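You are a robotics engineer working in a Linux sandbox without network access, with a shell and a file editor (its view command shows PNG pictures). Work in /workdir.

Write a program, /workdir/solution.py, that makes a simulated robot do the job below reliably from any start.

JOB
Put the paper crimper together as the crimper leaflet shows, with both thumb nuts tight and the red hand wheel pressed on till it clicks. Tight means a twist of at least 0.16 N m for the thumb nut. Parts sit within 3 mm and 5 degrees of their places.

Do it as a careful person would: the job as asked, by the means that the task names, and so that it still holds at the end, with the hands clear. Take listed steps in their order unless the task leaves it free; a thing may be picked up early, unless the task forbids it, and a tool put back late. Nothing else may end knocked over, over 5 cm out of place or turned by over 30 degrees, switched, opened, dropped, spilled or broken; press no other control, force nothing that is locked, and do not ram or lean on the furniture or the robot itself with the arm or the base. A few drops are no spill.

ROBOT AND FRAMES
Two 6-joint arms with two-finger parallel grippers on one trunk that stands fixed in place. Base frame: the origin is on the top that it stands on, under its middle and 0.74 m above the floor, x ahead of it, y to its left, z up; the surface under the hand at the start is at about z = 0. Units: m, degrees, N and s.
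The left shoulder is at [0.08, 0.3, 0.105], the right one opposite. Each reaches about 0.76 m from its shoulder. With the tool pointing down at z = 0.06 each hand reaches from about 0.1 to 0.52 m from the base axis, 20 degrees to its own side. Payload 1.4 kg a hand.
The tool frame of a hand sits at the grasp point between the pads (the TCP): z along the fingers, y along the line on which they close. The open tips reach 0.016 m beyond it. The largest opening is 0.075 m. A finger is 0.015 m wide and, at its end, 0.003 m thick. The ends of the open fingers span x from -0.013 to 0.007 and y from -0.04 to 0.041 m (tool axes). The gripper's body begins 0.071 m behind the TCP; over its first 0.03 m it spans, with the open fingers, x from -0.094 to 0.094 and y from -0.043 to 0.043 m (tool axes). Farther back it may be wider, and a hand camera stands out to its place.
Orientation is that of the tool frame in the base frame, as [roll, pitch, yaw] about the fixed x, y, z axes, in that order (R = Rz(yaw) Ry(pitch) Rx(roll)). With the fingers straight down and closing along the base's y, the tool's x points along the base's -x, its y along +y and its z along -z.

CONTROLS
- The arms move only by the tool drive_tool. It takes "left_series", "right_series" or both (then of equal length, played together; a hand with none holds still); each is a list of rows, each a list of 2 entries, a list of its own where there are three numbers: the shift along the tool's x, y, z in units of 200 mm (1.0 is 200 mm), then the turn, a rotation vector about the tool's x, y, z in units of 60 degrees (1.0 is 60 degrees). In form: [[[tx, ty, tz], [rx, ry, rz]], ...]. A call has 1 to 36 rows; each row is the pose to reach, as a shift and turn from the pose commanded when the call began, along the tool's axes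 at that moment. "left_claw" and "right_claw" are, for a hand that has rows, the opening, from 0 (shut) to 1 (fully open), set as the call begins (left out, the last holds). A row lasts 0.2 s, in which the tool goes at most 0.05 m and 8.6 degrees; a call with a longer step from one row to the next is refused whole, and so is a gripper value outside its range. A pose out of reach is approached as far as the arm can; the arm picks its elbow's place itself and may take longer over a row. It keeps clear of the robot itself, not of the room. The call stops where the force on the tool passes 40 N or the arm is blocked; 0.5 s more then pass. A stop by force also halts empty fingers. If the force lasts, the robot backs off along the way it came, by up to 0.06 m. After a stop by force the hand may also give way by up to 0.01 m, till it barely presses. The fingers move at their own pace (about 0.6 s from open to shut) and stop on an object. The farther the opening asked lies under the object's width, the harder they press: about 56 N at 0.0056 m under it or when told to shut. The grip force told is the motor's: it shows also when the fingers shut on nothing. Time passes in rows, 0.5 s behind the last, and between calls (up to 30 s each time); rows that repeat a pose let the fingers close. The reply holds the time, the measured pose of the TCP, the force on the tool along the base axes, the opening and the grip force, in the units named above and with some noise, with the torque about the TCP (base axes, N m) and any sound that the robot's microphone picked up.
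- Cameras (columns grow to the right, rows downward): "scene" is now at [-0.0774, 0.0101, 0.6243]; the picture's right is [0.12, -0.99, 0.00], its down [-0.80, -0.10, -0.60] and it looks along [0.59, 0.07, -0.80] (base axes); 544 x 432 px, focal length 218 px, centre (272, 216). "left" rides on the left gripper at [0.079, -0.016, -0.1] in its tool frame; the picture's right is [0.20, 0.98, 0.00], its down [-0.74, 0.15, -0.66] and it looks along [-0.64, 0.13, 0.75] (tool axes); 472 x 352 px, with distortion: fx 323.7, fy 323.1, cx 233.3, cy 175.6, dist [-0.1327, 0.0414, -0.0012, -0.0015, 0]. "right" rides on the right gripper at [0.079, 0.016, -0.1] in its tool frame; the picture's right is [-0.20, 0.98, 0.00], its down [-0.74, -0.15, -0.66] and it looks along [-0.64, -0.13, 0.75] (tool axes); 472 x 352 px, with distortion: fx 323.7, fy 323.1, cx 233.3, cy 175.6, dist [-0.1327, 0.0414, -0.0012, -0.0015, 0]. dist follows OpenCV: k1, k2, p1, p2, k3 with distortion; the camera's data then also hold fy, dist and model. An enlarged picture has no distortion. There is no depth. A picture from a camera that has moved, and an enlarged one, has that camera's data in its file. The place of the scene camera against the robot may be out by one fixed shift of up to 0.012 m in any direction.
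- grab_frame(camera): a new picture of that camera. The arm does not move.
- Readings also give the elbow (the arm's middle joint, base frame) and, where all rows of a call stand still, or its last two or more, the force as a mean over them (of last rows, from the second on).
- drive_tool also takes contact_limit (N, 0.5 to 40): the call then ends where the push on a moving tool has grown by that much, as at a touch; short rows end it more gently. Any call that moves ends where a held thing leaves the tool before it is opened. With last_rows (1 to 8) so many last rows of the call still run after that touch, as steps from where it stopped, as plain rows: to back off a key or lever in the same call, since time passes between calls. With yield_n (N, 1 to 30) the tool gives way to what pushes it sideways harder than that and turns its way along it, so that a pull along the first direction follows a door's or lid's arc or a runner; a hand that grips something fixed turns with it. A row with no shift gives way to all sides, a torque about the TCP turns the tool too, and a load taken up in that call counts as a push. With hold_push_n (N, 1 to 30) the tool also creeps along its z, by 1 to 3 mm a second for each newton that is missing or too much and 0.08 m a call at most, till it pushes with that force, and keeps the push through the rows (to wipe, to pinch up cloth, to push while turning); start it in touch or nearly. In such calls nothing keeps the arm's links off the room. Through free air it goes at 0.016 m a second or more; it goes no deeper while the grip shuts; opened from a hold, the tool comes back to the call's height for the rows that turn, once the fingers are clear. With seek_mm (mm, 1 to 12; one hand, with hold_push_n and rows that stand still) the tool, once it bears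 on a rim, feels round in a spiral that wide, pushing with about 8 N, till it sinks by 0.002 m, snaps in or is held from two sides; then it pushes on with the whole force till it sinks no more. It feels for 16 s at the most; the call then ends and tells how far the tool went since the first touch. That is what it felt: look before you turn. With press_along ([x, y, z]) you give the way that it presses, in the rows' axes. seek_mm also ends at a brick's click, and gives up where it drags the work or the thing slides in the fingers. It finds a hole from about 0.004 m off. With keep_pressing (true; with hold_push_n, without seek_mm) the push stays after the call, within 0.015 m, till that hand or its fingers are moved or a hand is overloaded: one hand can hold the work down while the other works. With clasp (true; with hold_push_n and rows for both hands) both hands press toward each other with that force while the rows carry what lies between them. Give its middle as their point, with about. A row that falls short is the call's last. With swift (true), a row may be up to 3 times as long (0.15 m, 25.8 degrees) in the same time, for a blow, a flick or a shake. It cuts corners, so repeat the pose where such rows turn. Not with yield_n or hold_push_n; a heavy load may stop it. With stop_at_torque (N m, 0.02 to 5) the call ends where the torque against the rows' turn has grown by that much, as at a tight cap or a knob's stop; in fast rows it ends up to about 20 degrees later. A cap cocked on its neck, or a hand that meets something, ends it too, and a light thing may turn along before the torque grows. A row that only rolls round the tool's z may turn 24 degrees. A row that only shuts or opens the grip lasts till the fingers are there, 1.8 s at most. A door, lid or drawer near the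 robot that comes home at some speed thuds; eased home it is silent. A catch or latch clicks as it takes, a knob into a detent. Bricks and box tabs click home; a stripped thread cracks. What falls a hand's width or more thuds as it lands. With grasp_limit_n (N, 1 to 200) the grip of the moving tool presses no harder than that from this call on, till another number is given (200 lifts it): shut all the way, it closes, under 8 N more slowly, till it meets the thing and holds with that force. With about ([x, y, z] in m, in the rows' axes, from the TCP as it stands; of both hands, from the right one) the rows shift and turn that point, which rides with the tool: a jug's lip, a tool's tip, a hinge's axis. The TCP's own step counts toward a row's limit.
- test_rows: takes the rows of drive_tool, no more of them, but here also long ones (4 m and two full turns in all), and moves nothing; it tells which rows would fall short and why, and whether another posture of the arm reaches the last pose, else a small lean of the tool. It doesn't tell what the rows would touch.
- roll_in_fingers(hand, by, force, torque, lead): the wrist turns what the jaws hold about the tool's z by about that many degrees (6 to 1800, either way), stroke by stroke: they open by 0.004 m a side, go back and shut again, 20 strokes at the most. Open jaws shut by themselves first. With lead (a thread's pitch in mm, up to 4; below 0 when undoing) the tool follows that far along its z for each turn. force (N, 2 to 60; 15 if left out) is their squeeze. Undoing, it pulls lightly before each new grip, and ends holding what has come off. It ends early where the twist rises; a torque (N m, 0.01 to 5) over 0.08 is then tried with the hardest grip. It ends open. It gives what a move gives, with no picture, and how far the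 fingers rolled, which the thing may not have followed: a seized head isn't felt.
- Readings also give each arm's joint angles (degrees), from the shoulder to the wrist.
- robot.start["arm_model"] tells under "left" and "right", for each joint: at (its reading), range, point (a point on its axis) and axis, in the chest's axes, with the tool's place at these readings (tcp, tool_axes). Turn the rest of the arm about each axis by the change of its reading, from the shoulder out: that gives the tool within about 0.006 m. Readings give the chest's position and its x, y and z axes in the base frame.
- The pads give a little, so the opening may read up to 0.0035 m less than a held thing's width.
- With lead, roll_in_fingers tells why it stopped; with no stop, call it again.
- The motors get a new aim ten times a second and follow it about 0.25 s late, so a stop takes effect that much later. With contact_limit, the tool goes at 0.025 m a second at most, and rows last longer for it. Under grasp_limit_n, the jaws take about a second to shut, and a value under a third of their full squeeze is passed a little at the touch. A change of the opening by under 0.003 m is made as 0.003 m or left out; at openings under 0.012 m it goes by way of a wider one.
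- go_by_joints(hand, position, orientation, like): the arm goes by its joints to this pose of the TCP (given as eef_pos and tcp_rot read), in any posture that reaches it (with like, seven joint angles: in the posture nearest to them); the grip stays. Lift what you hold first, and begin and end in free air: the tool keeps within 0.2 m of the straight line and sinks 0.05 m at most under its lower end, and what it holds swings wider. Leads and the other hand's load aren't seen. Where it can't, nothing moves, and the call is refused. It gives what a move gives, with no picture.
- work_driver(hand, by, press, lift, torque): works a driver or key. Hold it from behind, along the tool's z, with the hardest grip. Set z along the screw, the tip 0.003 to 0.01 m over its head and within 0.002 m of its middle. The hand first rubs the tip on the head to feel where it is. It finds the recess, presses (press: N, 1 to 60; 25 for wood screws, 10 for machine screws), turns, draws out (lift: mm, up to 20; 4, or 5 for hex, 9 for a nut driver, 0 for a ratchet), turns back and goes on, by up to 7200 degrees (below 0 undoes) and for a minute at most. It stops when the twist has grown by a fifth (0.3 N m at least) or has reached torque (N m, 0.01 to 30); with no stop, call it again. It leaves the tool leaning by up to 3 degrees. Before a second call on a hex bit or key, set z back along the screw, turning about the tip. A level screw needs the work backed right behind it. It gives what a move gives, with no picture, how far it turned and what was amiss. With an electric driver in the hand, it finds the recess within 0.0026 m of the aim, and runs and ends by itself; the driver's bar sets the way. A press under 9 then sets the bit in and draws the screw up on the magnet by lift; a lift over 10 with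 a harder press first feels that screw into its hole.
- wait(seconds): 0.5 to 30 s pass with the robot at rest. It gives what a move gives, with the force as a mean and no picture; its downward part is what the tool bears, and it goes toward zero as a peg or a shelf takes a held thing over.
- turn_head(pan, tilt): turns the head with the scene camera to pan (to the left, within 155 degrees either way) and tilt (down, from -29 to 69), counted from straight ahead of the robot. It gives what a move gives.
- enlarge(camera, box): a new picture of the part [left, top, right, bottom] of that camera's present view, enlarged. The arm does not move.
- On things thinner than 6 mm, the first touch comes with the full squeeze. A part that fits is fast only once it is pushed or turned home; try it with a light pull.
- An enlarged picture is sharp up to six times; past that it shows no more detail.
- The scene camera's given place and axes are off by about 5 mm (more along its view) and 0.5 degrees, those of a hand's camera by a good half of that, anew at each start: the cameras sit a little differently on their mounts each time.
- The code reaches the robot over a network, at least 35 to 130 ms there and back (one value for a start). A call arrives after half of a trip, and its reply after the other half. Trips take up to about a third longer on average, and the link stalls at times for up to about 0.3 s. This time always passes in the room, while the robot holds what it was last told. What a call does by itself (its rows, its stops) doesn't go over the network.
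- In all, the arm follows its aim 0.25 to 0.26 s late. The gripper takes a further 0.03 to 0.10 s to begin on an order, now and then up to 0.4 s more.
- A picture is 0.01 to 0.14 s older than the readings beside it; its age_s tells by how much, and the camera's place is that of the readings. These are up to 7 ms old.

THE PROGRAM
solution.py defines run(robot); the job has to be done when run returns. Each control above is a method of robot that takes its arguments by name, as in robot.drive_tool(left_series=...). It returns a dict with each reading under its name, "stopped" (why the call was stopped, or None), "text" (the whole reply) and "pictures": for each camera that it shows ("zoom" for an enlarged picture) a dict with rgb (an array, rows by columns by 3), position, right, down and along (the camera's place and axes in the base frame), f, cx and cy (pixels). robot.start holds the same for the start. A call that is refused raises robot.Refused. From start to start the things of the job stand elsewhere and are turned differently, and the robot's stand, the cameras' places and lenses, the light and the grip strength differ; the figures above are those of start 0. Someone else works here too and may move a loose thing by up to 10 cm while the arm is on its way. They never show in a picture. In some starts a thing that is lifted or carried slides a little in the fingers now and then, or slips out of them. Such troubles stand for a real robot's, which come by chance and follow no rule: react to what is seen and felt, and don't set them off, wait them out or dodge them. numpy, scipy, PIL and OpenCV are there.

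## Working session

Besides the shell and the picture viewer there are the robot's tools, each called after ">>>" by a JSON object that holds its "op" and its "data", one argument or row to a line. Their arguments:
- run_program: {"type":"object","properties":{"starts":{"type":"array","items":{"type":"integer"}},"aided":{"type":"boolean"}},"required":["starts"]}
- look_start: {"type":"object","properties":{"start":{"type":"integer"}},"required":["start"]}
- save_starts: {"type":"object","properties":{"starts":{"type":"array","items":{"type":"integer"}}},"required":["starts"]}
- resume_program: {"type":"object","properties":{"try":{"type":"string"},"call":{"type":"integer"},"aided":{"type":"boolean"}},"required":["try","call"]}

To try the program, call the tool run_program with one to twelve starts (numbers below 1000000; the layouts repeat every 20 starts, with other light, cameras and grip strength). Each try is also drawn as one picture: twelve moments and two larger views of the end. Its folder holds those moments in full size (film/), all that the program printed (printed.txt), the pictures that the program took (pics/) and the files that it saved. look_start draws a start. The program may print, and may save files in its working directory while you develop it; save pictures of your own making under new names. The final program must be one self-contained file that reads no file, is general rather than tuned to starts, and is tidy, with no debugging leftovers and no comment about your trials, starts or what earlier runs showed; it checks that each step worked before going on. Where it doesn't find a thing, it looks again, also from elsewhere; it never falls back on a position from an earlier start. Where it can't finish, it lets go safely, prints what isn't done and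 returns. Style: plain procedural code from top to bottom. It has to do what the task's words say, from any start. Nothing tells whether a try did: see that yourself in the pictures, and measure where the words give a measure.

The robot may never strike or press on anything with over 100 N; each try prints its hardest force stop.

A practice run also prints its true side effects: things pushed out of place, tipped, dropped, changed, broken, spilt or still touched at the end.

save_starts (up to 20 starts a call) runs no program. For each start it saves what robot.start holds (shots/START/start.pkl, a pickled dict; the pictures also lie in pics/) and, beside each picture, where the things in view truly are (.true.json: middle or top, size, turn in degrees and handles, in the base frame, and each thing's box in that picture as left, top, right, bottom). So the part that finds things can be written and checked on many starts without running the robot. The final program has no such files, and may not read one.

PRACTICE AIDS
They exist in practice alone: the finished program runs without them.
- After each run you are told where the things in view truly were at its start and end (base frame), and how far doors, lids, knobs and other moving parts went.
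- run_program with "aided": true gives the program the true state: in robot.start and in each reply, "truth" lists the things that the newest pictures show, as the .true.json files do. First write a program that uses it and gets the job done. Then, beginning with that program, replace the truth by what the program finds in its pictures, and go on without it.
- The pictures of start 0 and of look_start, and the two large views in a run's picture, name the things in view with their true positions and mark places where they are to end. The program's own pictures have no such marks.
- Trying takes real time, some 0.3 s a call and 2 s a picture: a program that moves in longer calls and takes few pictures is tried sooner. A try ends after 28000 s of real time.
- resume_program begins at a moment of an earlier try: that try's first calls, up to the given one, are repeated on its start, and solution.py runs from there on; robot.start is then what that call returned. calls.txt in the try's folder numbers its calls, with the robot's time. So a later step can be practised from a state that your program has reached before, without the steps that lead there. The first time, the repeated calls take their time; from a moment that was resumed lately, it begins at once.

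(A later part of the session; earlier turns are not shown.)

>>> {"op": "run_program", "data": {
  "starts": [41,42,51,52,54,55,56,57,58,59,60,65]
}}

```text
start 41: the program ran to its end; ended at 1094 s after 965 calls; force stops 0; side effects: none; picture: runs/053_start41/film.png
truly, at the start (base frame, m): driving roller middle [0.265, 0.19, 0.024], turned 11.0 degrees; idler roller middle [0.327, 0.196, 0.024], turned -5.0 degrees; pressure block middle [0.309, -0.119, 0.022], turned 137.0 degrees; pressure block middle [0.223, -0.131, 0.023], turned -177.0 degrees; bridge plate middle [0.363, -0.186, 0.023], turned -90.0 degrees; thumb nut middle [0.429, -0.119, 0.017], turned 165.0 degrees; thumb nut middle [0.393, -0.008, 0.017], turned 139.0 degrees; hand wheel middle [0.404, 0.186, 0.03], turned -180.0 degrees; crimper leaflet middle [0.579, -0.055, 0.133], turned -89.0 degrees; crimper stand middle [0.305, 0.0, 0.064], turned -90.0 degrees; crimper project board middle [0.337, 0.0, 0.014], turned -90.0 degrees; purple scrapbook album middle [0.617, 0.575, 0.048], turned -95.0 degrees; grey scrapbook album middle [0.617, 0.575, 0.016], turned -87.0 degrees; red twine spool middle [0.677, -0.53, 0.04], turned 90.0 degrees; green twine spool middle [0.637, -0.61, 0.04], turned 90.0 degrees
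truly, at the end (base frame, m): driving roller middle [0.305, -0.009, 0.046], turned 180.0 degrees; idler roller middle [0.305, 0.001, 0.073], turned 180.0 degrees; pressure block middle [0.305, -0.054, 0.091], turned 90.0 degrees; pressure block middle [0.305, 0.056, 0.091], turned -90.0 degrees; bridge plate middle [0.306, 0.0, 0.107], turned -90.0 degrees; thumb nut middle [0.288, -0.055, 0.117], turned 148.0 degrees; thumb nut middle [0.322, 0.055, 0.117], turned 134.0 degrees; hand wheel middle [0.304, -0.076, 0.046], turned 180.0 degrees; purple scrapbook album middle [0.617, 0.575, 0.048], turned -95.0 degrees; grey scrapbook album middle [0.617, 0.575, 0.016], turned -87.0 degrees; green twine spool middle [0.637, -0.61, 0.04], turned 90.0 degrees; red twine spool middle [0.677, -0.53, 0.04], turned 90.0 degrees; crimper stand middle [0.305, 0.0, 0.064], turned -90.0 degrees; crimper project board middle [0.337, 0.0, 0.014], turned -90.0 degrees
The crimper is put together.

start 42: the program ran to its end; ended at 1080 s after 973 calls; force stops 0; side effects: none; picture: runs/053_start42/film.png
truly, at the start (base frame, m): driving roller middle [0.265, 0.14, 0.024], turned 12.0 degrees; idler roller middle [0.327, 0.146, 0.024], turned -3.0 degrees; pressure block middle [0.308, -0.212, 0.023], turned -19.0 degrees; pressure block middle [0.221, -0.277, 0.023], turned -74.0 degrees; bridge plate middle [0.363, -0.236, 0.023], turned -90.0 degrees; thumb nut middle [0.386, -0.023, 0.017], turned 142.0 degrees; thumb nut middle [0.449, -0.084, 0.017], turned 99.0 degrees; hand wheel middle [0.404, 0.136, 0.03], turned -180.0 degrees; crimper project board middle [0.337, -0.05, 0.014], turned -90.0 degrees; crimper stand middle [0.305,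 -0.05, 0.064], turned -90.0 degrees; crimper leaflet middle [0.587, -0.039, 0.133], turned -91.0 degrees; purple scrapbook album middle [0.617, 0.525, 0.048], turned -95.0 degrees; grey scrapbook album middle [0.617, 0.525, 0.016], turned -87.0 degrees; red twine spool middle [0.677, -0.58, 0.04], turned 90.0 degrees; green twine spool middle [0.637, -0.66, 0.04], turned 90.0 degrees
truly, at the end (base frame, m): driving roller middle [0.304, -0.059, 0.046], turned 180.0 degrees; idler roller middle [0.305, -0.049, 0.073], turned 180.0 degrees; pressure block middle [0.305, 0.004, 0.091], turned -91.0 degrees; pressure block middle [0.304, -0.104, 0.091], turned -90.0 degrees; bridge plate middle [0.305, -0.05, 0.107], turned -90.0 degrees; thumb nut middle [0.322, 0.005, 0.117], turned 59.0 degrees; thumb nut middle [0.287, -0.105, 0.117], turned 34.0 degrees; hand wheel middle [0.304, -0.126, 0.046], turned 180.0 degrees; purple scrapbook album middle [0.617, 0.525, 0.048], turned -95.0 degrees; grey scrapbook album middle [0.617, 0.525, 0.016], turned -87.0 degrees; crimper stand middle [0.305, -0.05, 0.064], turned -90.0 degrees; crimper project board middle [0.337, -0.05, 0.014], turned -90.0 degrees; red twine spool middle [0.677, -0.58, 0.04], turned 90.0 degrees; green twine spool middle [0.637, -0.66, 0.04], turned 90.0 degrees
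The crimper is put together.

start 51: the program ran to its end; ended at 1256 s after 1095 calls; force stops 0; side effects: none; picture: runs/053_start51/film.png
truly, at the start (base frame, m): driving roller middle [0.265, 0.24, 0.024], turned 9.0 degrees; idler roller middle [0.327, 0.246, 0.024], turned -6.0 degrees; pressure block middle [0.221, -0.074, 0.023], turned -89.0 degrees; pressure block middle [0.223, 0.071, 0.023], turned -178.0 degrees; bridge plate middle [0.363, -0.136, 0.023], turned -90.0 degrees; thumb nut middle [0.401, 0.097, 0.017], turned 150.0 degrees; thumb nut middle [0.448, 0.014, 0.017], turned 41.0 degrees; hand wheel middle [0.404, 0.236, 0.03], turned -180.0 degrees; crimper stand middle [0.305, 0.05, 0.064], turned -90.0 degrees; crimper project board middle [0.337, 0.05, 0.014], turned -90.0 degrees; crimper leaflet middle [0.577, 0.05, 0.133], turned -90.0 degrees; red twine spool middle [0.677, -0.48, 0.04], turned 90.0 degrees; green twine spool middle [0.637, -0.56, 0.04], turned 90.0 degrees; purple scrapbook album middle [0.617, 0.625, 0.048], turned -95.0 degrees; grey scrapbook album middle [0.617, 0.625, 0.016], turned -87.0 degrees
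truly, at the end (base frame, m): driving roller middle [0.305, 0.042, 0.046], turned 180.0 degrees; idler roller middle [0.305, 0.051, 0.073], turned 180.0 degrees; pressure block middle [0.305, -0.005, 0.091], turned -90.0 degrees; pressure block middle [0.306, 0.105, 0.091], turned -90.0 degrees; bridge plate middle [0.306, 0.051, 0.107], turned -90.0 degrees; thumb nut middle [0.322, 0.106, 0.117], turned 114.0 degrees; thumb nut middle [0.288, -0.004, 0.117], turned 3.0 degrees; hand wheel middle [0.305, -0.026, 0.046], turned 0.0 degrees; crimper stand middle [0.305, 0.051, 0.064], turned -90.0 degrees; green twine spool middle [0.637, -0.56, 0.04], turned 90.0 degrees; purple scrapbook album middle [0.617, 0.625, 0.048], turned -95.0 degrees; crimper project board middle [0.337, 0.05, 0.014], turned -90.0 degrees; red twine spool middle [0.677, -0.48, 0.04], turned 90.0 degrees; grey scrapbook album middle [0.617, 0.625, 0.016], turned -87.0 degrees
The crimper is put together.

start 52: the program ran to its end; ended at 1461 s after 1239 calls; force stops 0; side effects: none; picture: runs/053_start52/film.png
truly, at the start (base frame, m): driving roller middle [0.265, 0.19, 0.024], turned 10.0 degrees; idler roller middle [0.327, 0.196, 0.024], turned -8.0 degrees; pressure block middle [0.192, -0.113, 0.007], turned -172.0 degrees; pressure block middle [0.18, 0.037, 0.007], turned -176.0 degrees; bridge plate middle [0.363, -0.186, 0.023], turned -90.0 degrees; thumb nut middle [0.381, -0.059, 0.017], turned 176.0 degrees; thumb nut middle [0.445, -0.035, 0.017], turned -111.0 degrees; hand wheel middle [0.404, 0.186, 0.03], turned -180.0 degrees; crimper stand middle [0.305, 0.0, 0.064], turned -90.0 degrees; crimper project board middle [0.337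, 0.0, 0.014], turned -90.0 degrees; crimper leaflet middle [0.58, 0.012, 0.133], turned -90.0 degrees; purple scrapbook album middle [0.617, 0.575, 0.048], turned -95.0 degrees; grey scrapbook album middle [0.617, 0.575, 0.016], turned -87.0 degrees; red twine spool middle [0.677, -0.53, 0.04], turned 90.0 degrees; green twine spool middle [0.637, -0.61, 0.04], turned 90.0 degrees
truly, at the end (base frame, m): driving roller middle [0.305, -0.009, 0.046], turned 180.0 degrees; idler roller middle [0.306, -0.001, 0.073], turned 180.0 degrees; pressure block middle [0.305, 0.056, 0.091], turned 90.0 degrees; pressure block middle [0.305, -0.055, 0.091], turned -90.0 degrees; bridge plate middle [0.305, 0.0, 0.107], turned -90.0 degrees; thumb nut middle [0.288, -0.055, 0.117], turned 78.0 degrees; thumb nut middle [0.323, 0.055, 0.117], turned -131.0 degrees; hand wheel middle [0.305, -0.076, 0.046], turned 180.0 degrees; purple scrapbook album middle [0.617, 0.575, 0.048], turned -95.0 degrees; grey scrapbook album middle [0.617, 0.575, 0.016], turned -87.0 degrees; green twine spool middle [0.637, -0.61, 0.04], turned 90.0 degrees; red twine spool middle [0.677, -0.53, 0.04], turned 90.0 degrees; crimper stand middle [0.305, 0.0, 0.064], turned -90.0 degrees; crimper project board middle [0.337, 0.0, 0.014], turned -90.0 degrees
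The crimper is put together.

start 54: the program ran to its end; ended at 1292 s after 1268 calls; force stops 0; side effects: none; picture: runs/053_start54/film.png
truly, at the start (base frame, m): driving roller middle [0.265, 0.19, 0.024], turned 11.0 degrees; idler roller middle [0.327, 0.196, 0.024], turned -6.0 degrees; pressure block middle [0.189, 0.005, 0.007], turned 164.0 degrees; pressure block middle [0.278, -0.179, 0.023], turned -109.0 degrees; bridge plate middle [0.363, -0.186, 0.023], turned -90.0 degrees; thumb nut middle [0.39, 0.023, 0.017], turned -112.0 degrees; thumb nut middle [0.416, -0.214, 0.017], turned 94.0 degrees; hand wheel middle [0.404, 0.186, 0.03], turned -180.0 degrees; crimper stand middle [0.305, 0.0, 0.064], turned -90.0 degrees; crimper project board middle [0.337, 0.0, 0.014], turned -90.0 degrees; crimper leaflet middle [0.577, 0.0, 0.133], turned -90.0 degrees; purple scrapbook album middle [0.617, 0.575, 0.048], turned -95.0 degrees; grey scrapbook album middle [0.617, 0.575, 0.016], turned -87.0 degrees; red twine spool middle [0.677, -0.53, 0.04], turned 90.0 degrees; green twine spool middle [0.637, -0.61, 0.04], turned 90.0 degrees
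truly, at the end (base frame, m): driving roller middle [0.296, -0.003, 0.046], turned -11.0 degrees; idler roller middle [0.297, 0.006, 0.073], turned -11.0 degrees; bridge plate middle [0.297, 0.005, 0.107], turned -101.0 degrees; thumb nut middle [0.325, 0.057, 0.117], turned -142.0 degrees; thumb nut middle [0.271, -0.045, 0.117], turned 88.0 degrees; hand wheel middle [0.404, 0.186, 0.03], turned -180.0 degrees; purple scrapbook album middle [0.617, 0.575, 0.048], turned -95.0 degrees; grey scrapbook album middle [0.617, 0.575, 0.016], turned -87.0 degrees; green twine spool middle [0.637, -0.61, 0.04], turned 90.0 degrees; red twine spool middle [0.677, -0.53, 0.04], turned 90.0 degrees; crimper stand middle [0.298, 0.006, 0.064], turned -101.0 degrees; crimper project board middle [0.337, 0.0, 0.014], turned -90.0 degrees
>>> ABORT False c1268 real 0

start 55: the program ran to its end; ended at 1101 s after 924 calls; force stops 0; side effects: none; picture: runs/053_start55/film.png
truly, at the start (base frame, m): driving roller middle [0.265, 0.19, 0.024], turned 11.0 degrees; idler roller middle [0.327, 0.196, 0.024], turned -5.0 degrees; pressure block middle [0.269, -0.218, 0.026], turned 24.0 degrees; pressure block middle [0.182, -0.12, 0.007], turned -150.0 degrees; bridge plate middle [0.363, -0.186, 0.023], turned -90.0 degrees; thumb nut middle [0.398, -0.083, 0.017], turned -2.0 degrees; thumb nut middle [0.455, -0.023, 0.017], turned 1.0 degrees; hand wheel middle [0.404, 0.186, 0.03], turned -180.0 degrees; crimper stand middle [0.305, 0.0, 0.064], turned -90.0 degrees; crimper project board middle [0.337, 0.0, 0.014], turned -90.0 degrees; crimper leaflet middle [0.577, 0.0, 0.133], turned -90.0 degrees; purple scrapbook album middle [0.617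, 0.575, 0.048], turned -95.0 degrees; grey scrapbook album middle [0.617, 0.575, 0.016], turned -87.0 degrees; red twine spool middle [0.677, -0.53, 0.04], turned 90.0 degrees; green twine spool middle [0.637, -0.61, 0.04], turned 90.0 degrees
truly, at the end (base frame, m): driving roller middle [0.305, -0.009, 0.046], turned 180.0 degrees; idler roller middle [0.305, 0.001, 0.073], turned 0.0 degrees; pressure block middle [0.305, 0.055, 0.091], turned 90.0 degrees; pressure block middle [0.305, -0.055, 0.091], turned -90.0 degrees; bridge plate middle [0.306, 0.0, 0.107], turned -90.0 degrees; thumb nut middle [0.322, 0.055, 0.117], turned -10.0 degrees; thumb nut middle [0.288, -0.055, 0.117], turned -64.0 degrees; hand wheel middle [0.304, -0.076, 0.046], turned 180.0 degrees; purple scrapbook album middle [0.617, 0.575, 0.048], turned -95.0 degrees; grey scrapbook album middle [0.617, 0.575, 0.016], turned -87.0 degrees; green twine spool middle [0.637, -0.61, 0.04], turned 90.0 degrees; red twine spool middle [0.677, -0.53, 0.04], turned 90.0 degrees; crimper stand middle [0.305, 0.0, 0.064], turned -90.0 degrees; crimper project board middle [0.337, 0.0, 0.014], turned -90.0 degrees
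The crimper is put together.

start 56: the program ran to its end; ended at 991 s after 847 calls; force stops 0; side effects: none; picture: runs/053_start56/film.png
truly, at the start (base frame, m): driving roller middle [0.265, 0.19, 0.024], turned 11.0 degrees; idler roller middle [0.327, 0.196, 0.024], turned -5.0 degrees; pressure block middle [0.224, -0.02, 0.023], turned -38.0 degrees; pressure block middle [0.31, -0.221, 0.022], turned 46.0 degrees; bridge plate middle [0.363, -0.186, 0.023], turned -90.0 degrees; thumb nut middle [0.453, -0.162, 0.017], turned 83.0 degrees; thumb nut middle [0.439, -0.041, 0.017], turned 131.0 degrees; hand wheel middle [0.404, 0.186, 0.03], turned -180.0 degrees; crimper stand middle [0.305, 0.0, 0.064], turned -90.0 degrees; crimper project board middle [0.337, 0.0, 0.014], turned -90.0 degrees; crimper leaflet middle [0.59, -0.031, 0.133], turned -86.0 degrees; purple scrapbook album middle [0.617, 0.575, 0.048], turned -95.0 degrees; grey scrapbook album middle [0.617, 0.575, 0.016], turned -87.0 degrees; red twine spool middle [0.677, -0.53, 0.04], turned 90.0 degrees; green twine spool middle [0.637, -0.61, 0.04], turned 90.0 degrees
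truly, at the end (base frame, m): driving roller middle [0.305, -0.009, 0.046], turned 0.0 degrees; idler roller middle [0.305, 0.001, 0.073], turned 0.0 degrees; pressure block middle [0.305, 0.054, 0.091], turned 90.0 degrees; pressure block middle [0.305, -0.055, 0.091], turned 88.0 degrees; bridge plate middle [0.305, 0.0, 0.107], turned -90.0 degrees; thumb nut middle [0.288, -0.055, 0.117], turned 15.0 degrees; thumb nut middle [0.322, 0.055, 0.117], turned 108.0 degrees; hand wheel middle [0.305, -0.076, 0.046], turned 180.0 degrees; purple scrapbook album middle [0.617, 0.575, 0.048], turned -95.0 degrees; grey scrapbook album middle [0.617, 0.575, 0.016], turned -87.0 degrees; green twine spool middle [0.637, -0.61, 0.04], turned 90.0 degrees; red twine spool middle [0.677, -0.53, 0.04], turned 90.0 degrees; crimper stand middle [0.305, 0.0, 0.064], turned -90.0 degrees; crimper project board middle [0.337, 0.0, 0.014], turned -90.0 degrees
The crimper is put together.

start 57: the program ran to its end; ended at 1158 s after 1038 calls; force stops 0; side effects: none; picture: runs/053_start57/film.png
truly, at the start (base frame, m): driving roller middle [0.265, 0.19, 0.024], turned 10.0 degrees; idler roller middle [0.327, 0.196, 0.024], turned -6.0 degrees; pressure block middle [0.176, -0.215, 0.007], turned -179.0 degrees; pressure block middle [0.239, -0.116, 0.023], turned -122.0 degrees; bridge plate middle [0.363, -0.186, 0.023], turned -90.0 degrees; thumb nut middle [0.447, -0.142, 0.017], turned 107.0 degrees; thumb nut middle [0.442, -0.073, 0.017], turned 20.0 degrees; hand wheel middle [0.404, 0.186, 0.03], turned -180.0 degrees; crimper leaflet middle [0.586, -0.052, 0.133], turned -87.0 degrees; crimper stand middle [0.305, 0.0, 0.064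], turned -90.0 degrees; crimper project board middle [0.337, 0.0, 0.014], turned -90.0 degrees; purple scrapbook album middle [0.617, 0.575, 0.048], turned -95.0 degrees; grey scrapbook album middle [0.617, 0.575, 0.016], turned -87.0 degrees; red twine spool middle [0.677, -0.53, 0.04], turned 90.0 degrees; green twine spool middle [0.637, -0.61, 0.04], turned 90.0 degrees
truly, at the end (base frame, m): driving roller middle [0.304, -0.009, 0.046], turned 180.0 degrees; idler roller middle [0.305, 0.001, 0.073], turned 180.0 degrees; pressure block middle [0.304, -0.054, 0.091], turned 90.0 degrees; pressure block middle [0.304, 0.055, 0.091], turned -90.0 degrees; bridge plate middle [0.305, 0.0, 0.107], turned -90.0 degrees; thumb nut middle [0.322, 0.055, 0.117], turned 112.0 degrees; thumb nut middle [0.287, -0.055, 0.117], turned -17.0 degrees; hand wheel middle [0.304, -0.076, 0.046], turned 180.0 degrees; purple scrapbook album middle [0.617, 0.575, 0.048], turned -95.0 degrees; grey scrapbook album middle [0.617, 0.575, 0.016], turned -87.0 degrees; green twine spool middle [0.637, -0.61, 0.04], turned 90.0 degrees; red twine spool middle [0.677, -0.53, 0.04], turned 90.0 degrees; crimper stand middle [0.305, 0.0, 0.064], turned -90.0 degrees; crimper project board middle [0.337, 0.0, 0.014], turned -90.0 degrees
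The crimper is put together.

start 58: the program ran to its end; ended at 1460 s after 1238 calls; force stops 0; side effects: none; picture: runs/053_start58/film.png
truly, at the start (base frame, m): driving roller middle [0.265, 0.24, 0.024], turned 12.0 degrees; idler roller middle [0.327, 0.246, 0.024], turned -4.0 degrees; pressure block middle [0.269, -0.096, 0.024], turned -90.0 degrees; pressure block middle [0.269, -0.162, 0.024], turned -90.0 degrees; bridge plate middle [0.363, -0.136, 0.023], turned -90.0 degrees; thumb nut middle [0.442, -0.015, 0.017], turned 46.0 degrees; thumb nut middle [0.382, -0.013, 0.017], turned -51.0 degrees; hand wheel middle [0.404, 0.236, 0.03], turned -180.0 degrees; crimper stand middle [0.305, 0.05, 0.064], turned -90.0 degrees; crimper project board middle [0.337, 0.05, 0.014], turned -90.0 degrees; crimper leaflet middle [0.577, 0.05, 0.133], turned -90.0 degrees; red twine spool middle [0.677, -0.48, 0.04], turned 90.0 degrees; green twine spool middle [0.637, -0.56, 0.04], turned 90.0 degrees; purple scrapbook album middle [0.617, 0.625, 0.048], turned -95.0 degrees; grey scrapbook album middle [0.617, 0.625, 0.016], turned -87.0 degrees
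truly, at the end (base frame, m): driving roller middle [0.304, 0.042, 0.046], turned -1.0 degrees; idler roller middle [0.305, 0.052, 0.073], turned -1.0 degrees; pressure block middle [0.305, 0.106, 0.091], turned -90.0 degrees; pressure block middle [0.304, -0.004, 0.091], turned -90.0 degrees; bridge plate middle [0.304, 0.05, 0.107], turned -91.0 degrees; thumb nut middle [0.322, 0.105, 0.117], turned 9.0 degrees; thumb nut middle [0.287, -0.004, 0.117], turned -85.0 degrees; hand wheel middle [0.304, -0.026, 0.046], turned 179.0 degrees; crimper stand middle [0.305, 0.051, 0.064], turned -91.0 degrees; crimper project board middle [0.337, 0.05, 0.014], turned -90.0 degrees; green twine spool middle [0.637, -0.56, 0.04], turned 90.0 degrees; purple scrapbook album middle [0.617, 0.625, 0.048], turned -95.0 degrees; grey scrapbook album middle [0.617, 0.625, 0.016], turned -87.0 degrees; red twine spool middle [0.677, -0.48, 0.04], turned 90.0 degrees
The crimper is put together.

start 59: the program ran to its end; ended at 1090 s after 947 calls; force stops 0; side effects: none; picture: runs/053_start59/film.png
truly, at the start (base frame, m): driving roller middle [0.265, 0.19, 0.024], turned 9.0 degrees; idler roller middle [0.327, 0.196, 0.024], turned -7.0 degrees; pressure block middle [0.215, -0.021, 0.023], turned -28.0 degrees; pressure block middle [0.186, -0.13, 0.007], turned -6.0 degrees; bridge plate middle [0.363, -0.186, 0.023], turned -90.0 degrees; thumb nut middle [0.425, 0.022, 0.017], turned -70.0 degrees; thumb nut middle [0.433, -0.162, 0.017], turned -163.0 degrees; hand wheel middle [0.404, 0.186, 0.03], turned -180.0 degrees; crimper stand middle [0.305, 0.0, 0.064], turned -90.0 degrees; crimper project board middle [0.337, 0.0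, 0.014], turned -90.0 degrees; crimper leaflet middle [0.582, -0.024, 0.133], turned -90.0 degrees; purple scrapbook album middle [0.617, 0.575, 0.048], turned -95.0 degrees; red twine spool middle [0.677, -0.53, 0.04], turned 90.0 degrees; grey scrapbook album middle [0.617, 0.575, 0.016], turned -87.0 degrees; green twine spool middle [0.637, -0.61, 0.04], turned 90.0 degrees
truly, at the end (base frame, m): driving roller middle [0.305, -0.009, 0.046], turned 180.0 degrees; idler roller middle [0.305, 0.001, 0.073], turned 180.0 degrees; pressure block middle [0.305, 0.056, 0.091], turned 90.0 degrees; pressure block middle [0.305, -0.055, 0.091], turned 90.0 degrees; bridge plate middle [0.305, -0.001, 0.107], turned -90.0 degrees; thumb nut middle [0.322, 0.055, 0.117], turned -89.0 degrees; thumb nut middle [0.288, -0.055, 0.117], turned 176.0 degrees; hand wheel middle [0.304, -0.076, 0.046], turned 180.0 degrees; purple scrapbook album middle [0.617, 0.575, 0.048], turned -95.0 degrees; grey scrapbook album middle [0.617, 0.575, 0.016], turned -87.0 degrees; green twine spool middle [0.637, -0.61, 0.04], turned 90.0 degrees; red twine spool middle [0.677, -0.53, 0.04], turned 90.0 degrees; crimper stand middle [0.305, 0.0, 0.064], turned -90.0 degrees; crimper project board middle [0.337, 0.0, 0.014], turned -90.0 degrees
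The crimper is put together.

start 60: the program ran to its end; ended at 1158 s after 1031 calls; force stops 0; side effects: none; picture: runs/053_start60/film.png
truly, at the start (base frame, m): driving roller middle [0.265, 0.14, 0.024], turned 10.0 degrees; idler roller middle [0.327, 0.146, 0.024], turned -5.0 degrees; pressure block middle [0.225, -0.196, 0.023], turned -56.0 degrees; pressure block middle [0.231, -0.116, 0.023], turned 3.0 degrees; bridge plate middle [0.363, -0.236, 0.023], turned -90.0 degrees; thumb nut middle [0.446, -0.154, 0.017], turned -83.0 degrees; thumb nut middle [0.392, -0.035, 0.017], turned -144.0 degrees; hand wheel middle [0.404, 0.136, 0.03], turned -180.0 degrees; crimper project board middle [0.337, -0.05, 0.014], turned -90.0 degrees; crimper stand middle [0.305, -0.05, 0.064], turned -90.0 degrees; crimper leaflet middle [0.589, -0.053, 0.133], turned -87.0 degrees; purple scrapbook album middle [0.617, 0.525, 0.048], turned -95.0 degrees; grey scrapbook album middle [0.617, 0.525, 0.016], turned -87.0 degrees; red twine spool middle [0.677, -0.58, 0.04], turned 90.0 degrees; green twine spool middle [0.637, -0.66, 0.04], turned 90.0 degrees
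truly, at the end (base frame, m): driving roller middle [0.305, -0.059, 0.046], turned 180.0 degrees; idler roller middle [0.304, -0.049, 0.073], turned 0.0 degrees; pressure block middle [0.304, -0.104, 0.091], turned 90.0 degrees; pressure block middle [0.305, 0.005, 0.091], turned -90.0 degrees; bridge plate middle [0.304, -0.049, 0.107], turned -90.0 degrees; thumb nut middle [0.322, 0.005, 0.117], turned -78.0 degrees; thumb nut middle [0.288, -0.105, 0.117], turned 127.0 degrees; hand wheel middle [0.304, -0.126, 0.046], turned 180.0 degrees; purple scrapbook album middle [0.617, 0.525, 0.048], turned -95.0 degrees; grey scrapbook album middle [0.617, 0.525, 0.016], turned -87.0 degrees; crimper stand middle [0.305, -0.05, 0.064], turned -90.0 degrees; crimper project board middle [0.337, -0.05, 0.014], turned -90.0 degrees; red twine spool middle [0.677, -0.58, 0.04], turned 90.0 degrees; green twine spool middle [0.637, -0.66, 0.04], turned 90.0 degrees
The crimper is put together.

start 65: the program ran to its end; ended at 971 s after 881 calls; force stops 0; side effects: none; picture: runs/053_start65/film.png
truly, at the start (base frame, m): driving roller middle [0.265, 0.09, 0.024], turned 9.0 degrees; idler roller middle [0.327, 0.096, 0.024], turned -6.0 degrees; pressure block middle [0.228, -0.243, 0.023], turned -66.0 degrees; pressure block middle [0.223, -0.054, 0.023], turned 135.0 degrees; bridge plate middle [0.363, -0.286, 0.023], turned -90.0 degrees; thumb nut middle [0.453, -0.115, 0.017], turned -97.0 degrees; thumb nut middle [0.421, -0.32, 0.017], turned 134.0 degrees; hand wheel middle [0.404, 0.086, 0.03], turned -180.0 degrees; crimper leaflet middle [0.588, -0.18, 0.133], turned -88.0 degrees; crimper project board middle [0.337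, -0.1, 0.014], turned -90.0 degrees; crimper stand middle [0.305, -0.1, 0.064], turned -90.0 degrees; purple scrapbook album middle [0.617, 0.475, 0.048], turned -95.0 degrees; grey scrapbook album middle [0.617, 0.475, 0.016], turned -87.0 degrees; red twine spool middle [0.677, -0.63, 0.04], turned 90.0 degrees
truly, at the end (base frame, m): driving roller middle [0.305, -0.109, 0.046], turned 180.0 degrees; idler roller middle [0.305, -0.099, 0.073], turned 180.0 degrees; pressure block middle [0.305, -0.154, 0.091], turned 90.0 degrees; pressure block middle [0.305, -0.046, 0.091], turned 90.0 degrees; bridge plate middle [0.306, -0.1, 0.107], turned -90.0 degrees; thumb nut middle [0.288, -0.155, 0.117], turned 163.0 degrees; thumb nut middle [0.322, -0.045, 0.117], turned 118.0 degrees; hand wheel middle [0.304, -0.176, 0.046], turned 180.0 degrees; crimper stand middle [0.305, -0.1, 0.064], turned -90.0 degrees; purple scrapbook album middle [0.617, 0.475, 0.048], turned -95.0 degrees; crimper project board middle [0.337, -0.1, 0.014], turned -90.0 degrees; grey scrapbook album middle [0.617, 0.475, 0.016], turned -87.0 degrees; crimper leaflet middle [0.588, -0.18, 0.133], turned -88.0 degrees
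The crimper is put together.
```

```bash
cd /workdir; cat src/75_fasten.py; tools/s.sh 053 200 6 | head -100
```

```text
# ---------------------------------------------------------------- screwing a nut down

THREAD, NUT_WIDTH = 1.0 * MM, 26 * MM
FREE_LAG, TIGHT = 0.9, 6.5


def on_nut(cell, step, hold, height, by):
    """The tool's pose on the nut at this height before its seat, turned by so many degrees about the stud."""
    return seat_of(cell, step, height) @ pose(axes=turn(Z, by)) @ hold


def stroke_ends(cell, arm, step, hold, opening):
    """How far the hand can turn about the stud each way."""
    things, ends = obstacles(cell, step.part), []
    for way in (1, -1):
        free = 0
        for by in way * np.arange(5, 91, 5):
            T = on_nut(cell, step, hold, 0, by)
            slack = min(leeway(arm.chain, readings_for(arm, shifted(T, rise * Z))) for rise in (0, step.stop))
            if slack < 6 or hand_clearance(arm, T, opening, things) < MM:
                break
            free = by
        ends.append(free)
    return ends


def grips_nut(arm):
    return abs(arm.opening - NUT_WIDTH) < 5 * MM


def turn_of(cell, arm, step, hold):
    return own_gap(seat_of(cell, step), arm.tool.pose @ inverse(hold))[5] / DEG


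def twist(cell, arm, step, hold, height, to, pace, **options):
    """Turns the hand about the stud, pace degrees a row; returns by how many degrees it ends short of a clockwise turn."""
    start = turn_of(cell, arm, step, hold)
    turns = np.linspace(start, to, int(abs(to - start) / pace) + 2)[1:]
    path = [readings_for(arm, on_nut(cell, step, hold, height, by)) for by in turns]
    follow(cell, arm, [within_limits(arm, q) for q in path if q is not None], swift=pace > 8, **options)
    return turn_of(cell, arm, step, hold) - to


def stroke(cell, arm, step, hold, height, end, strain):
    """Grips the nut and turns it: in one go, or near the plate and under strain in short pieces. Returns the new strain.

    The strain sums up how much more the hand lags than it does in a free turn; each degree of lag stands for 0.15 N m.
    """
    free = height > 0.3 * MM and strain < 0.5
    grip = dict(pause=6, grasp_limit_n=35 if free else 200, **claw(arm, 0))
    if free:
        sink = 2 * MM if height > step.stop - 0.5 * MM else 0.3 * MM
        return np.clip(twist(cell, arm, step, hold, height - sink, end, 12, stop_at_torque=0.3, **grip) - FREE_LAG, 0, 1)
    for to in np.arange(turn_of(cell, arm, step, hold) - 12, end, -12):
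        lag, grip = twist(cell, arm, step, hold, height - 0.3 * MM, to, 6, **grip), {}
        if not grips_nut(arm):
            break
        strain = max(strain + min(lag - FREE_LAG, 1.5), 0)
        if strain > TIGHT:
            break
    return strain


def screw(cell, way, step):
    """Turns the nut down its stud stroke by stroke till it is tight on the plate; tells whether it is."""
    arm, nut, hold, opening = way.arm, way.part, way.grip.pose, way.put.opening
    top, bottom = stroke_ends(cell, arm, step, hold, opening)
    height, unseen, strain = height_of(cell, step, nut), 0, 0
    for _ in range(int(4000 / max(top - bottom, 60))):
        start, arm.touching = turn_of(cell, arm, step, hold), True
        strain = stroke(cell, arm, step, hold, height, bottom + 6, strain)
        end, gripped = turn_of(cell, arm, step, hold), grips_nut(arm)
        height, unseen = max(height - THREAD * (start - end) / 360, 0), unseen + start - end
        release(arm)
        arm.touching = False
        twist(cell, arm, step, hold, height, end if strain > TIGHT else top, 18, pause=3, **claw(arm, opening))
        if strain > TIGHT or unseen > 500 or not gripped:
            nut.frame.pose = seat_of(cell, step, height)
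            if look_at(cell, arm, nut):
                height, unseen = height_of(cell, step, nut), 0
            elif not gripped:
                return False
        if strain > TIGHT and height < 1.5 * MM:
            return height > -3 * MM
        if strain > TIGHT or not gripped:
            strain = 1
    return False


# ---------------------------------------------------------------- pressing the wheel on

def brace(cell, arm):
    """Sets the fingertips against the outside of the left post; tells whether they got there."""
    goal = cell.stand.pose @ pose(np.array([0, 62, 58]) * MM, hand_axes(-90, 55)) @ pose(np.array([5.8, 0, -16]) * MM)
    if not travel(cell, arm, shifted(goal, 0.022 * cell.stand.pose[:3, 1]), **claw(arm, 24 * MM)):
        return False
    locate_hand(cell, arm)
    arm.touching = True
    return slide(cell, arm, goal)


def press(cell, arm):
    """Presses the wheel on ever harder, with the other hand against the stand, till a click is heard."""
    along, other = cell.stand.pose[:3, 1], other_arm(cell, arm)
    braced = brace(cell, other)
    for force in (14, 20, 26, 31, 35) if braced else (14, 18):
        if braced:
            lean(cell, other, -max(8, force - 13) * along)
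        if not lean(cell, arm, force * along) or cell.clicked:
            break
    for one, force in ((arm, 10), (other, 0), (arm, 0)):
        lean(cell, one, force * along)
    withdraw(cell, other, 0.025 * along)
    park(cell, other)
    return cell.clicked
## 053_start41: c134 c200 c268 c411 c468 c686 c834 c960 
> choose c275 right pressure block stage[10 -120 30 0 -0 30] right c9.0 w14 47/17>30/55 op 11 16 from [6 -115 29 -16 36 45] cpu21
   ! restate 545
> take c848 False cpu2
> locate_hand c928 False cpu0
   ! 942 drive_tool None ['heard: snap']
## 053_start42: c116 c207 c291 c361 c445 c648 c852 c968 
 L43 c457 thumb FAIL sup 0.11/108 0.09/108 0.00/0 0.86/302 dT [0.0 0.0 0.0 0.0 0.0 0.0] dP [0.0 0.0 0.0 0.0 0.0 0.0] at [80.3 26.8 17.1 0.0 -0.0 0.6]
> take c463 False cpu4
   ! restate 595
   ! restate 738
> take c871 False cpu3
   ! 950 drive_tool None ['heard: snap']
## 053_start51: c125 c186 c244 c334 c440 c579 c745 c1090 
> take c760 False cpu3
   ! 792 drive_tool stopped in row 8 (right hand): the held thing left the tool; the commanded pose is now the measured one []
   ! restate 793
> choose c804 hand wheel stage[70 -99 32 14 -4 -29] left c11.3 w39 -23/45>60/-31 op 16 16 from [100 144 19 1 -127 -127] cpu89
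> insert c924 False cpu5
   ! 1071 drive_tool None ['heard: snap']
## 053_start52: c117 c182 c253 c667 c744 c954 c1104 c1234 
> choose c258 right pressure block stage[-51 120 17 30 110 110] left c21.7 w46 -175/-0>60/0 op 16 16 from [-133 36 7 71 -66 -66] cpu96
 L48 c515 press FAIL sup 0.00/0 0.00/0 0.22/119 0.00/0 dT [0.0 0.0 0.0 0.0 0.0 0.0] dP [0.0 0.0 0.0 0.0 0.0 0.0] at [1.0 -58.1 102.0 -1.2 1.5 179.6]
 L49 c520 press FAIL sup 0.00/0 0.00/0 0.23/118 0.00/0 dT [0.0 0.0 0.0 0.0 0.0 0.0] dP [0.0 0.0 0.0 0.0 0.0 0.0] at [0.9 -58.2 103.5 -0.8 1.3 179.6]
> insert c520 False cpu20
> choose c553 right pressure block stage[-51 120 31 6 4 60] left c13.8 w46 61/-35>-30/48 op 16 16 from [-52 122 17 -88 23 -23] cpu56
   ! restate 829
## 053_start54: c124 c184 c258 c377 c453 c662 c1264 FAILc1268 
> choose c264 right pressure block stage[-51 120 30 0 -0 91] right c14.1 w46 -16/45>180/-45 op 16 16 from [-124 7 7 61 -81 -81] cpu81
   ! restate 520
   ! restate 566
> insert c922 False cpu40
   ! restate 1150
   ! restate 1159
## 053_start55: c125 c184 c245 c403 c477 c652 c800 c919 
> choose c250 right pressure block stage[-51 120 30 0 -0 90] right c13.8 w46 30/45>180/-45 op 16 16 from [-130 -124 7 81 -47 -47] cpu89
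> travel FAILED right [-140 -129 56 -35 131 15]
> take c257 False cpu2
> choose c259 right pressure block stage[-51 120 17 29 111 111] left c22.4 w46 -150/5>60/5 op 16 16 from [-130 -124 7 81 -47 -47] cpu77
 L37 c397 press FAIL sup 0.00/0 0.00/0 0.50/136 0.22/24 dT [0.0 0.0 0.0 0.0 0.0 0.0] dP [0.0 0.0 0.0 0.0 0.0 0.0] at [1.4 -56.0 100.7 0.8 -1.1 -179.9]
   ! restate 631
## 053_start56: c130 c200 c272 c358 c424 c574 c713 c842 
   ! restate 690
> take c733 False cpu3
   ! 824 drive_tool None ['heard: snap']
## 053_start57: c118 c194 c264 c389 c555 c726 c917 c1033 
> choose c270 right pressure block stage[-130 -120 7 74 -74 -66] right c23.2 w46 2/-10>-0/-3 op 16 16 from [-137 -215 7 70 -68 -68] cpu42
> take c931 False cpu3
   ! 1015 drive_tool None ['heard: snap']
## 053_start58: c120 c183 c250 c315 c457 c643 c1125 c1233 
   ! restate 517
> choose c649 right thumb nut stage[-71 -41 23 1 -127 -127] right c21.0 w26 -16/-10>90/-10 op 16 16 from [72 -62 23 76 57 57] cpu1200
> choose c708 right thumb nut stage[-71 -41 23 30 -110 -110] right c18.9 w26 87/4>120/0 op 11 16 from [-69 -37 19 -72 57 58] cpu1097
   ! 749 drive_tool stopped in row 7 (right hand): the held thing left the tool; the commanded pose is now the measured one []
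   ! restate 750
 L65 c756 thumb FAIL sup 0.27/121 0.29/121 0.00/0 0.62/337 dT [0.0 0.0 0.0 0.0 0.0 0.0] dP [0.0 0.0 0.0 0.0 0.0 0.0] at [-73.0 -36.0 26.6 -98.0 41.8 75.9]
## 053_start59: c135 c195 c266 c363 c445 c631 c836 c942 
> travel FAILED right [-137 -128 58 170 -9 54]
> take c280 False cpu3
 L29 c357 press FAIL sup 0.00/0 0.00/0 0.68/126 0.00/0 dT [0.0 0.0 0.0 0.0 0.0 0.0] dP [0.0 0.0 0.0 0.0 0.0 0.0] at [-0.0 -55.9 98.8 -0.1 0.8 179.8]
   ! restate 729
> take c850 False cpu2
   ! 925 drive_tool None ['heard: snap']
## 053_start60: c132 c194 c290 c402 c482 c693 c914 c1026 
   ! restate 569
   ! restate 786
> take c928 False cpu2
   ! 1006 drive_tool None ['heard: snap']
## 053_start65: c115 c189 c289 c358 c426 c586 c771 c876 
 L41 c438 thumb FAIL sup 0.14/108 0.09/108 0.26/110 0.80/60 dT [0.0 0.0 0.0 0.0 0.0 0.0] dP [0.0 0.0 0.0 0.0 0.0 0.0] at [115.7 -220.3 16.6 0.0 0.0 -0.6]
> locate_hand c439 False cpu0
> take c444 False cpu4
> take c785 False cpu2
   ! 858 drive_tool None ['heard: snap']
```

```bash
cd /workdir; wc -l runs/053_start54/log.txt; grep -n -i "nut\|screw\|ABORT" runs/053_start54/log.txt | cut -c1-220 | head -80; ls runs/053_start54 | head -50; cat exp/dbg.py
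```

```text
619 runs/053_start54/log.txt
17:> search c22 thumb nut True [110 -214 17 -0 0 1] cpu1
19:> search c23 thumb nut True [85 23 17 0 0 1] cpu1
211:> choose c459 left thumb nut direct left c3.3 w26 -90/25>-46/25 op 16 16 from [85 23 17 0 0 1] cpu1
321:> screw c656 True cpu6
326:>>> left thumb nut True c662 real 574
329:> choose c667 right thumb nut direct right c2.8 w26 15/20>64/20 op 16 16 from [156 -195 17 0 0 11] cpu1
449:> choose c952 right thumb nut direct right c2.8 w26 0/20>64/20 op 16 16 from [157 -194 17 0 0 27] cpu1
613:> screw c1258 True cpu6
618:>>> right thumb nut True c1264 real 1038
619:>>> ABORT False c1268 real 0
F0015.pkl
F0016.pkl
F0017.pkl
F0018.pkl
F0019.pkl
F0020.pkl
F0021.pkl
F0022.pkl
L001.jpg
L001.pkl
L002.jpg
L002.pkl
L003.jpg
L003.pkl
L004.jpg
L004.pkl
L005.jpg
L005.pkl
L006.jpg
L006.pkl
L007.jpg
L007.pkl
L008.jpg
L008.pkl
L009.jpg
L009.pkl
L010.jpg
L010.pkl
L011.jpg
L011.pkl
L012.jpg
L012.pkl
L013.jpg
L013.pkl
L014.jpg
L014.pkl
L015.jpg
L015.pkl
L016.jpg
L016.pkl
L017.jpg
L017.pkl
L018.jpg
L018.pkl
L019.jpg
L019.pkl
L020.jpg
L020.pkl
L021.jpg
L021.pkl


import pickle, time
np.set_printoptions(precision=2,suppress=True,linewidth=170)
U=np.r_[[1000]*3,[57.3]*3]
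def draw(view,things,others=(),s=1.25):
    im=cv2.resize(np.ascontiguousarray(view.rgb[:,:,::-1]).astype(np.uint8),None,fx=s,fy=s,interpolation=cv2.INTER_CUBIC)
    for th in things:
        l=outline(view,th,others)
        for (u,v),r in zip(l.uv*s,l.rim): im[int(v),int(u)]=(0,0,255) if r else (255,0,0);im[int(v),int(u)-1]=(0,255,255)
    return im
LIMIT=[1e9];PICS=[];NP=[0];LAST=[None];LASTD=[None]
def log(*a):
    print(*a)
def fm(v,n=1): return '['+' '.join(f'%.{n}f'%x for x in v)+']'
_call=call;NC=[0]
def call(cell,control,**k):
    r=_call(cell,control,**k);NC[0]+=1
    if control=='drive_tool': LAST[0]=LASTD[0]=r
    if 'out of reach' in r.get('text',''): log('   ! out of reach',NC[0])
    if control=='go_by_joints': log('   ! restate',NC[0])
    if NC[0]>LIMIT[0]: log('>>>','ABORT',False,'c%d'%NC[0],'real 0');raise SystemExit
    if control=='test_rows' and 'every row' not in r['text']: log('   t',NC[0],r['text'][:200])
    if control=='enlarge':
        p=dict(r['pictures']['zoom']);p['rgb']=cv2.imencode('.jpg',p['rgb'],[1,96,cv2.IMWRITE_JPEG_SAMPLING_FACTOR,cv2.IMWRITE_JPEG_SAMPLING_FACTOR_444])[1];PICS.append(p);del PICS[:-6]
    if r.get('stopped') or r.get('sound') or 'microphone' in r.get('text','') or 'heard' in r.get('text',''): log('   !',NC[0],control,r.get('stopped'),[l for l in r['text'].split('\n') if 'micro' in l or 'heard' in l or 'sound' in l])
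    return r
_photo=photo;VIEWS=[]
def photo(*a):
    v=_photo(*a);VIEWS.append(v);del VIEWS[:-3];return v
import io
FORMS={id(v):k for k,v in list(globals().items()) if isinstance(v,Record)}
FORMS.update({id(f):'%s[%d]'%(n,i) for n in('FINGERS','KNUCKLES') for i,f in enumerate(globals()[n])});FORMS.update({id(f):'PALMS[%d]'%k for k,f in PALMS.items()})
def dumps(cell,x):
    class P(pickle.Pickler):
        def persistent_id(s,o): return 'None' if o is cell.robot or (isinstance(o,Record) and hasattr(o,'chroma')) else FORMS.get(id(o))
    f=io.BytesIO();P(f).dump(x);return f.getvalue()
def loads(b):
    class P(pickle.Unpickler):
        def persistent_load(s,n): return eval(n)
    return P(io.BytesIO(b)).load()
_look=look
def look(cell,arm,part,points,*a):
    T0=true_pose(arm,arm.q);P0=part.frame.pose;t=time.time()
    st=dumps(cell,(cell,arm,part,points,a));del PICS[:]
    ok=_look(cell,arm,part,points,*a);NP[0]+=1;pickle.dump((st,PICS),open('L%03d.pkl'%NP[0],'wb'));o=surroundings(cell)
    sp=[support([v],[part.thing],o) for v in VIEWS];ss=support(VIEWS[:2],cell.fixture,o)
    W=inverse(cell.stand.pose)@world(part.frame)
    log(' L%d c%d'%(NP[0],NC[0]),part.name[:5],'ok' if ok else 'FAIL','sup',' '.join('%.2f/%d'%x for x in sp+[ss]),'dT',fm(gap(T0,arm.tool.pose)*U),'dP',fm(own_gap(P0,part.frame.pose)*U),'at',fm(gap(np.eye(4),W)*U))
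    ims=[draw(v,cell.fixture+[part.thing],o,1.25) for v in VIEWS];h=min(i.shape[0] for i in ims)
    cv2.imwrite('L%03d.jpg'%NP[0],np.hstack([i[(i.shape[0]-h)//2:][:h] for i in ims]))
    return ok
_nudge=nudge
def nudge(cell,arm,key,miss,tol,**k):
    q=arm.q;T=true_pose(arm,q)@key;r=_nudge(cell,arm,key,miss,tol,**k)
    log('   n',fm(miss*U),'got',fm(own_gap(T,true_pose(arm,arm.q)@key)*U),'dq',fm((arm.q-q)/DEG));return r
_slide=slide
def slide(cell,arm,T,*a,**k):
    T0=true_pose(arm,arm.q);r=_slide(cell,arm,T,*a,**k)
    log('   s',fm(gap(T0,T)[:3]*1e3),'short',fm(gap(arm.tool.pose,T)*U),'F',fm(LASTD[0][arm.name+'_ft_force'],0),'' if r else 'NOT','w %.1f'%(arm.opening*1e3));return r
def keep(cell,name,*extra):
    open(name+'.pkl','wb').write(dumps(cell,(cell,NC[0],NP[0],extra)));log('== kept',name,'at call',NC[0])
def restore(robot,path):
    cell,NC[0],NP[0],extra=loads(open(path,'rb').read());cell.robot=robot;cell.trunk=cell.room[-1]
    for p,n in zip(cell.parts,make_parts()): p.grips,p.rests,p.twins,p.tilts,p.odd_grips=n.grips,n.rests,n.twins,n.tilts,n.odd_grips
    return cell,extra
import sys
def trace(name,show=lambda *a,**k:''):
    f=globals()[name]
    def g(*a,**k):
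        t=time.process_time();r=f(*a,**k)
        log('>',name,'c%d'%NC[0],show(r,*a,**k),'cpu%.0f'%(time.process_time()-t));return r
    globals()[name]=g
hp=lambda T:'%.0f/%.0f'%(np.arctan2(-T[0,1],T[1,1])/DEG,np.arctan2(-T[2,0],-T[2,2])/DEG)
rel=lambda cell,T:fm(gap(np.eye(4),inverse(cell.stand.pose)@T)*U,0)
def wayfm(w,cell,step,*a):
    if not w: return step.label+' NONE'
    return '%s %s %s c%.1f w%.0f %s>%s op %.0f %.0f from %s'%(step.label,'direct' if w.direct else 'stage'+rel(cell,w.goal),w.arm.name,w.cost,w.grip.width*1e3,hp(w.start@w.take.twin@w.grip.pose),hp(w.goal@w.put.twin@w.grip.pose),(w.take.opening-w.grip.width)*1e3,(w.put.opening-w.grip.width)*1e3,rel(cell,w.start))
if 'attempt' in globals():
    for n in('find_board','learn_mount','locate_hand','calibrate','take','lay_down','free_hand','insert','screw','press','brace','check_seat','stroke','shows_at','stroke_ends','hunt'): trace(n,lambda r,*a,**k:r)
    trace('choose',wayfm)
    trace('clear_away',lambda w,cell,part:wayfm(w,cell,Record(label=part.name)))
    trace('search',lambda r,cell,part,*a:'%s %s %s'%(part.name,part.known,rel(cell,part.frame.pose)))
    trace('twist',lambda r,cell,arm,step,hold,h,to,*a,**k:'h%.1f to %.0f lag %.1f %s M%s F%s w%.1f'%(h*1e3,to,r,'STOP' if LAST[0]['stopped'] else '',fm(LAST[0][arm.name+'_wrist_torque'],2),fm(LAST[0][arm.name+'_ft_force'],0),arm.opening*1e3))
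    _search=search
    def search(cell,part,view,arm=None,least=SURE):
        pickle.dump((dumps(cell,(cell,part,arm,least)),NC[0]),open('F%04d.pkl'%NC[0],'wb'));return _search(cell,part,view,arm,least)
    _best_pose=best_pose
    def best_pose(view,part,place,others):
        r=_best_pose(view,part,place,others);log('   b c%d %.2f'%(NC[0],r),fm(gap(np.eye(4),part.frame.pose)*U,0));return r
    _travel=travel
    def travel(cell,arm,goal,*a,**k):
        r=_travel(cell,arm,goal,*a,**k)
        if not r: log('> travel FAILED',arm.name,rel(cell,goal))
        return r
    _attempt=attempt;STEPS=[None];T0=[0];UPTO=[8]
    def attempt(cell,step):
        k=[s.label for s in make_steps()].index(step.label)
        if k>=UPTO[0]: return False
        if step.tries==1: keep(cell,'s%d'%k,STEPS[0]);T0[0]=time.time();LIMIT[0]=NC[0]+600
        elif step.tries<6: keep(cell,'s%d_%d'%(k,step.tries),STEPS[0])
        r=_attempt(cell,step)
        if not r or is_done(step): log('>>>',step.label,r,'c%d'%NC[0],'real %.0f'%(time.time()-T0[0]))
        return r
    _review=review
    def review(cell,steps,view):
        STEPS[0]=steps;d=[s for s in steps if is_done(s)][-2:]
        t=' '.join('%s %.2f/%d'%(s.name[:5],*support([view],[s.part.thing],surroundings(cell))) for s in d)
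        _review(cell,steps,view);log('> review',t,all(map(is_done,d)),'stand',fm(gap(cell.board.pose,cell.stand.pose)*U))
    _print=print;LOG=[None]
    def log(*a):
        if LOG[0] is None: LOG[0]=open('log.txt','w',buffering=1)
        _print(*a,file=LOG[0])
        if a[0]=='>>>' and not a[2]: _print(*a)
```

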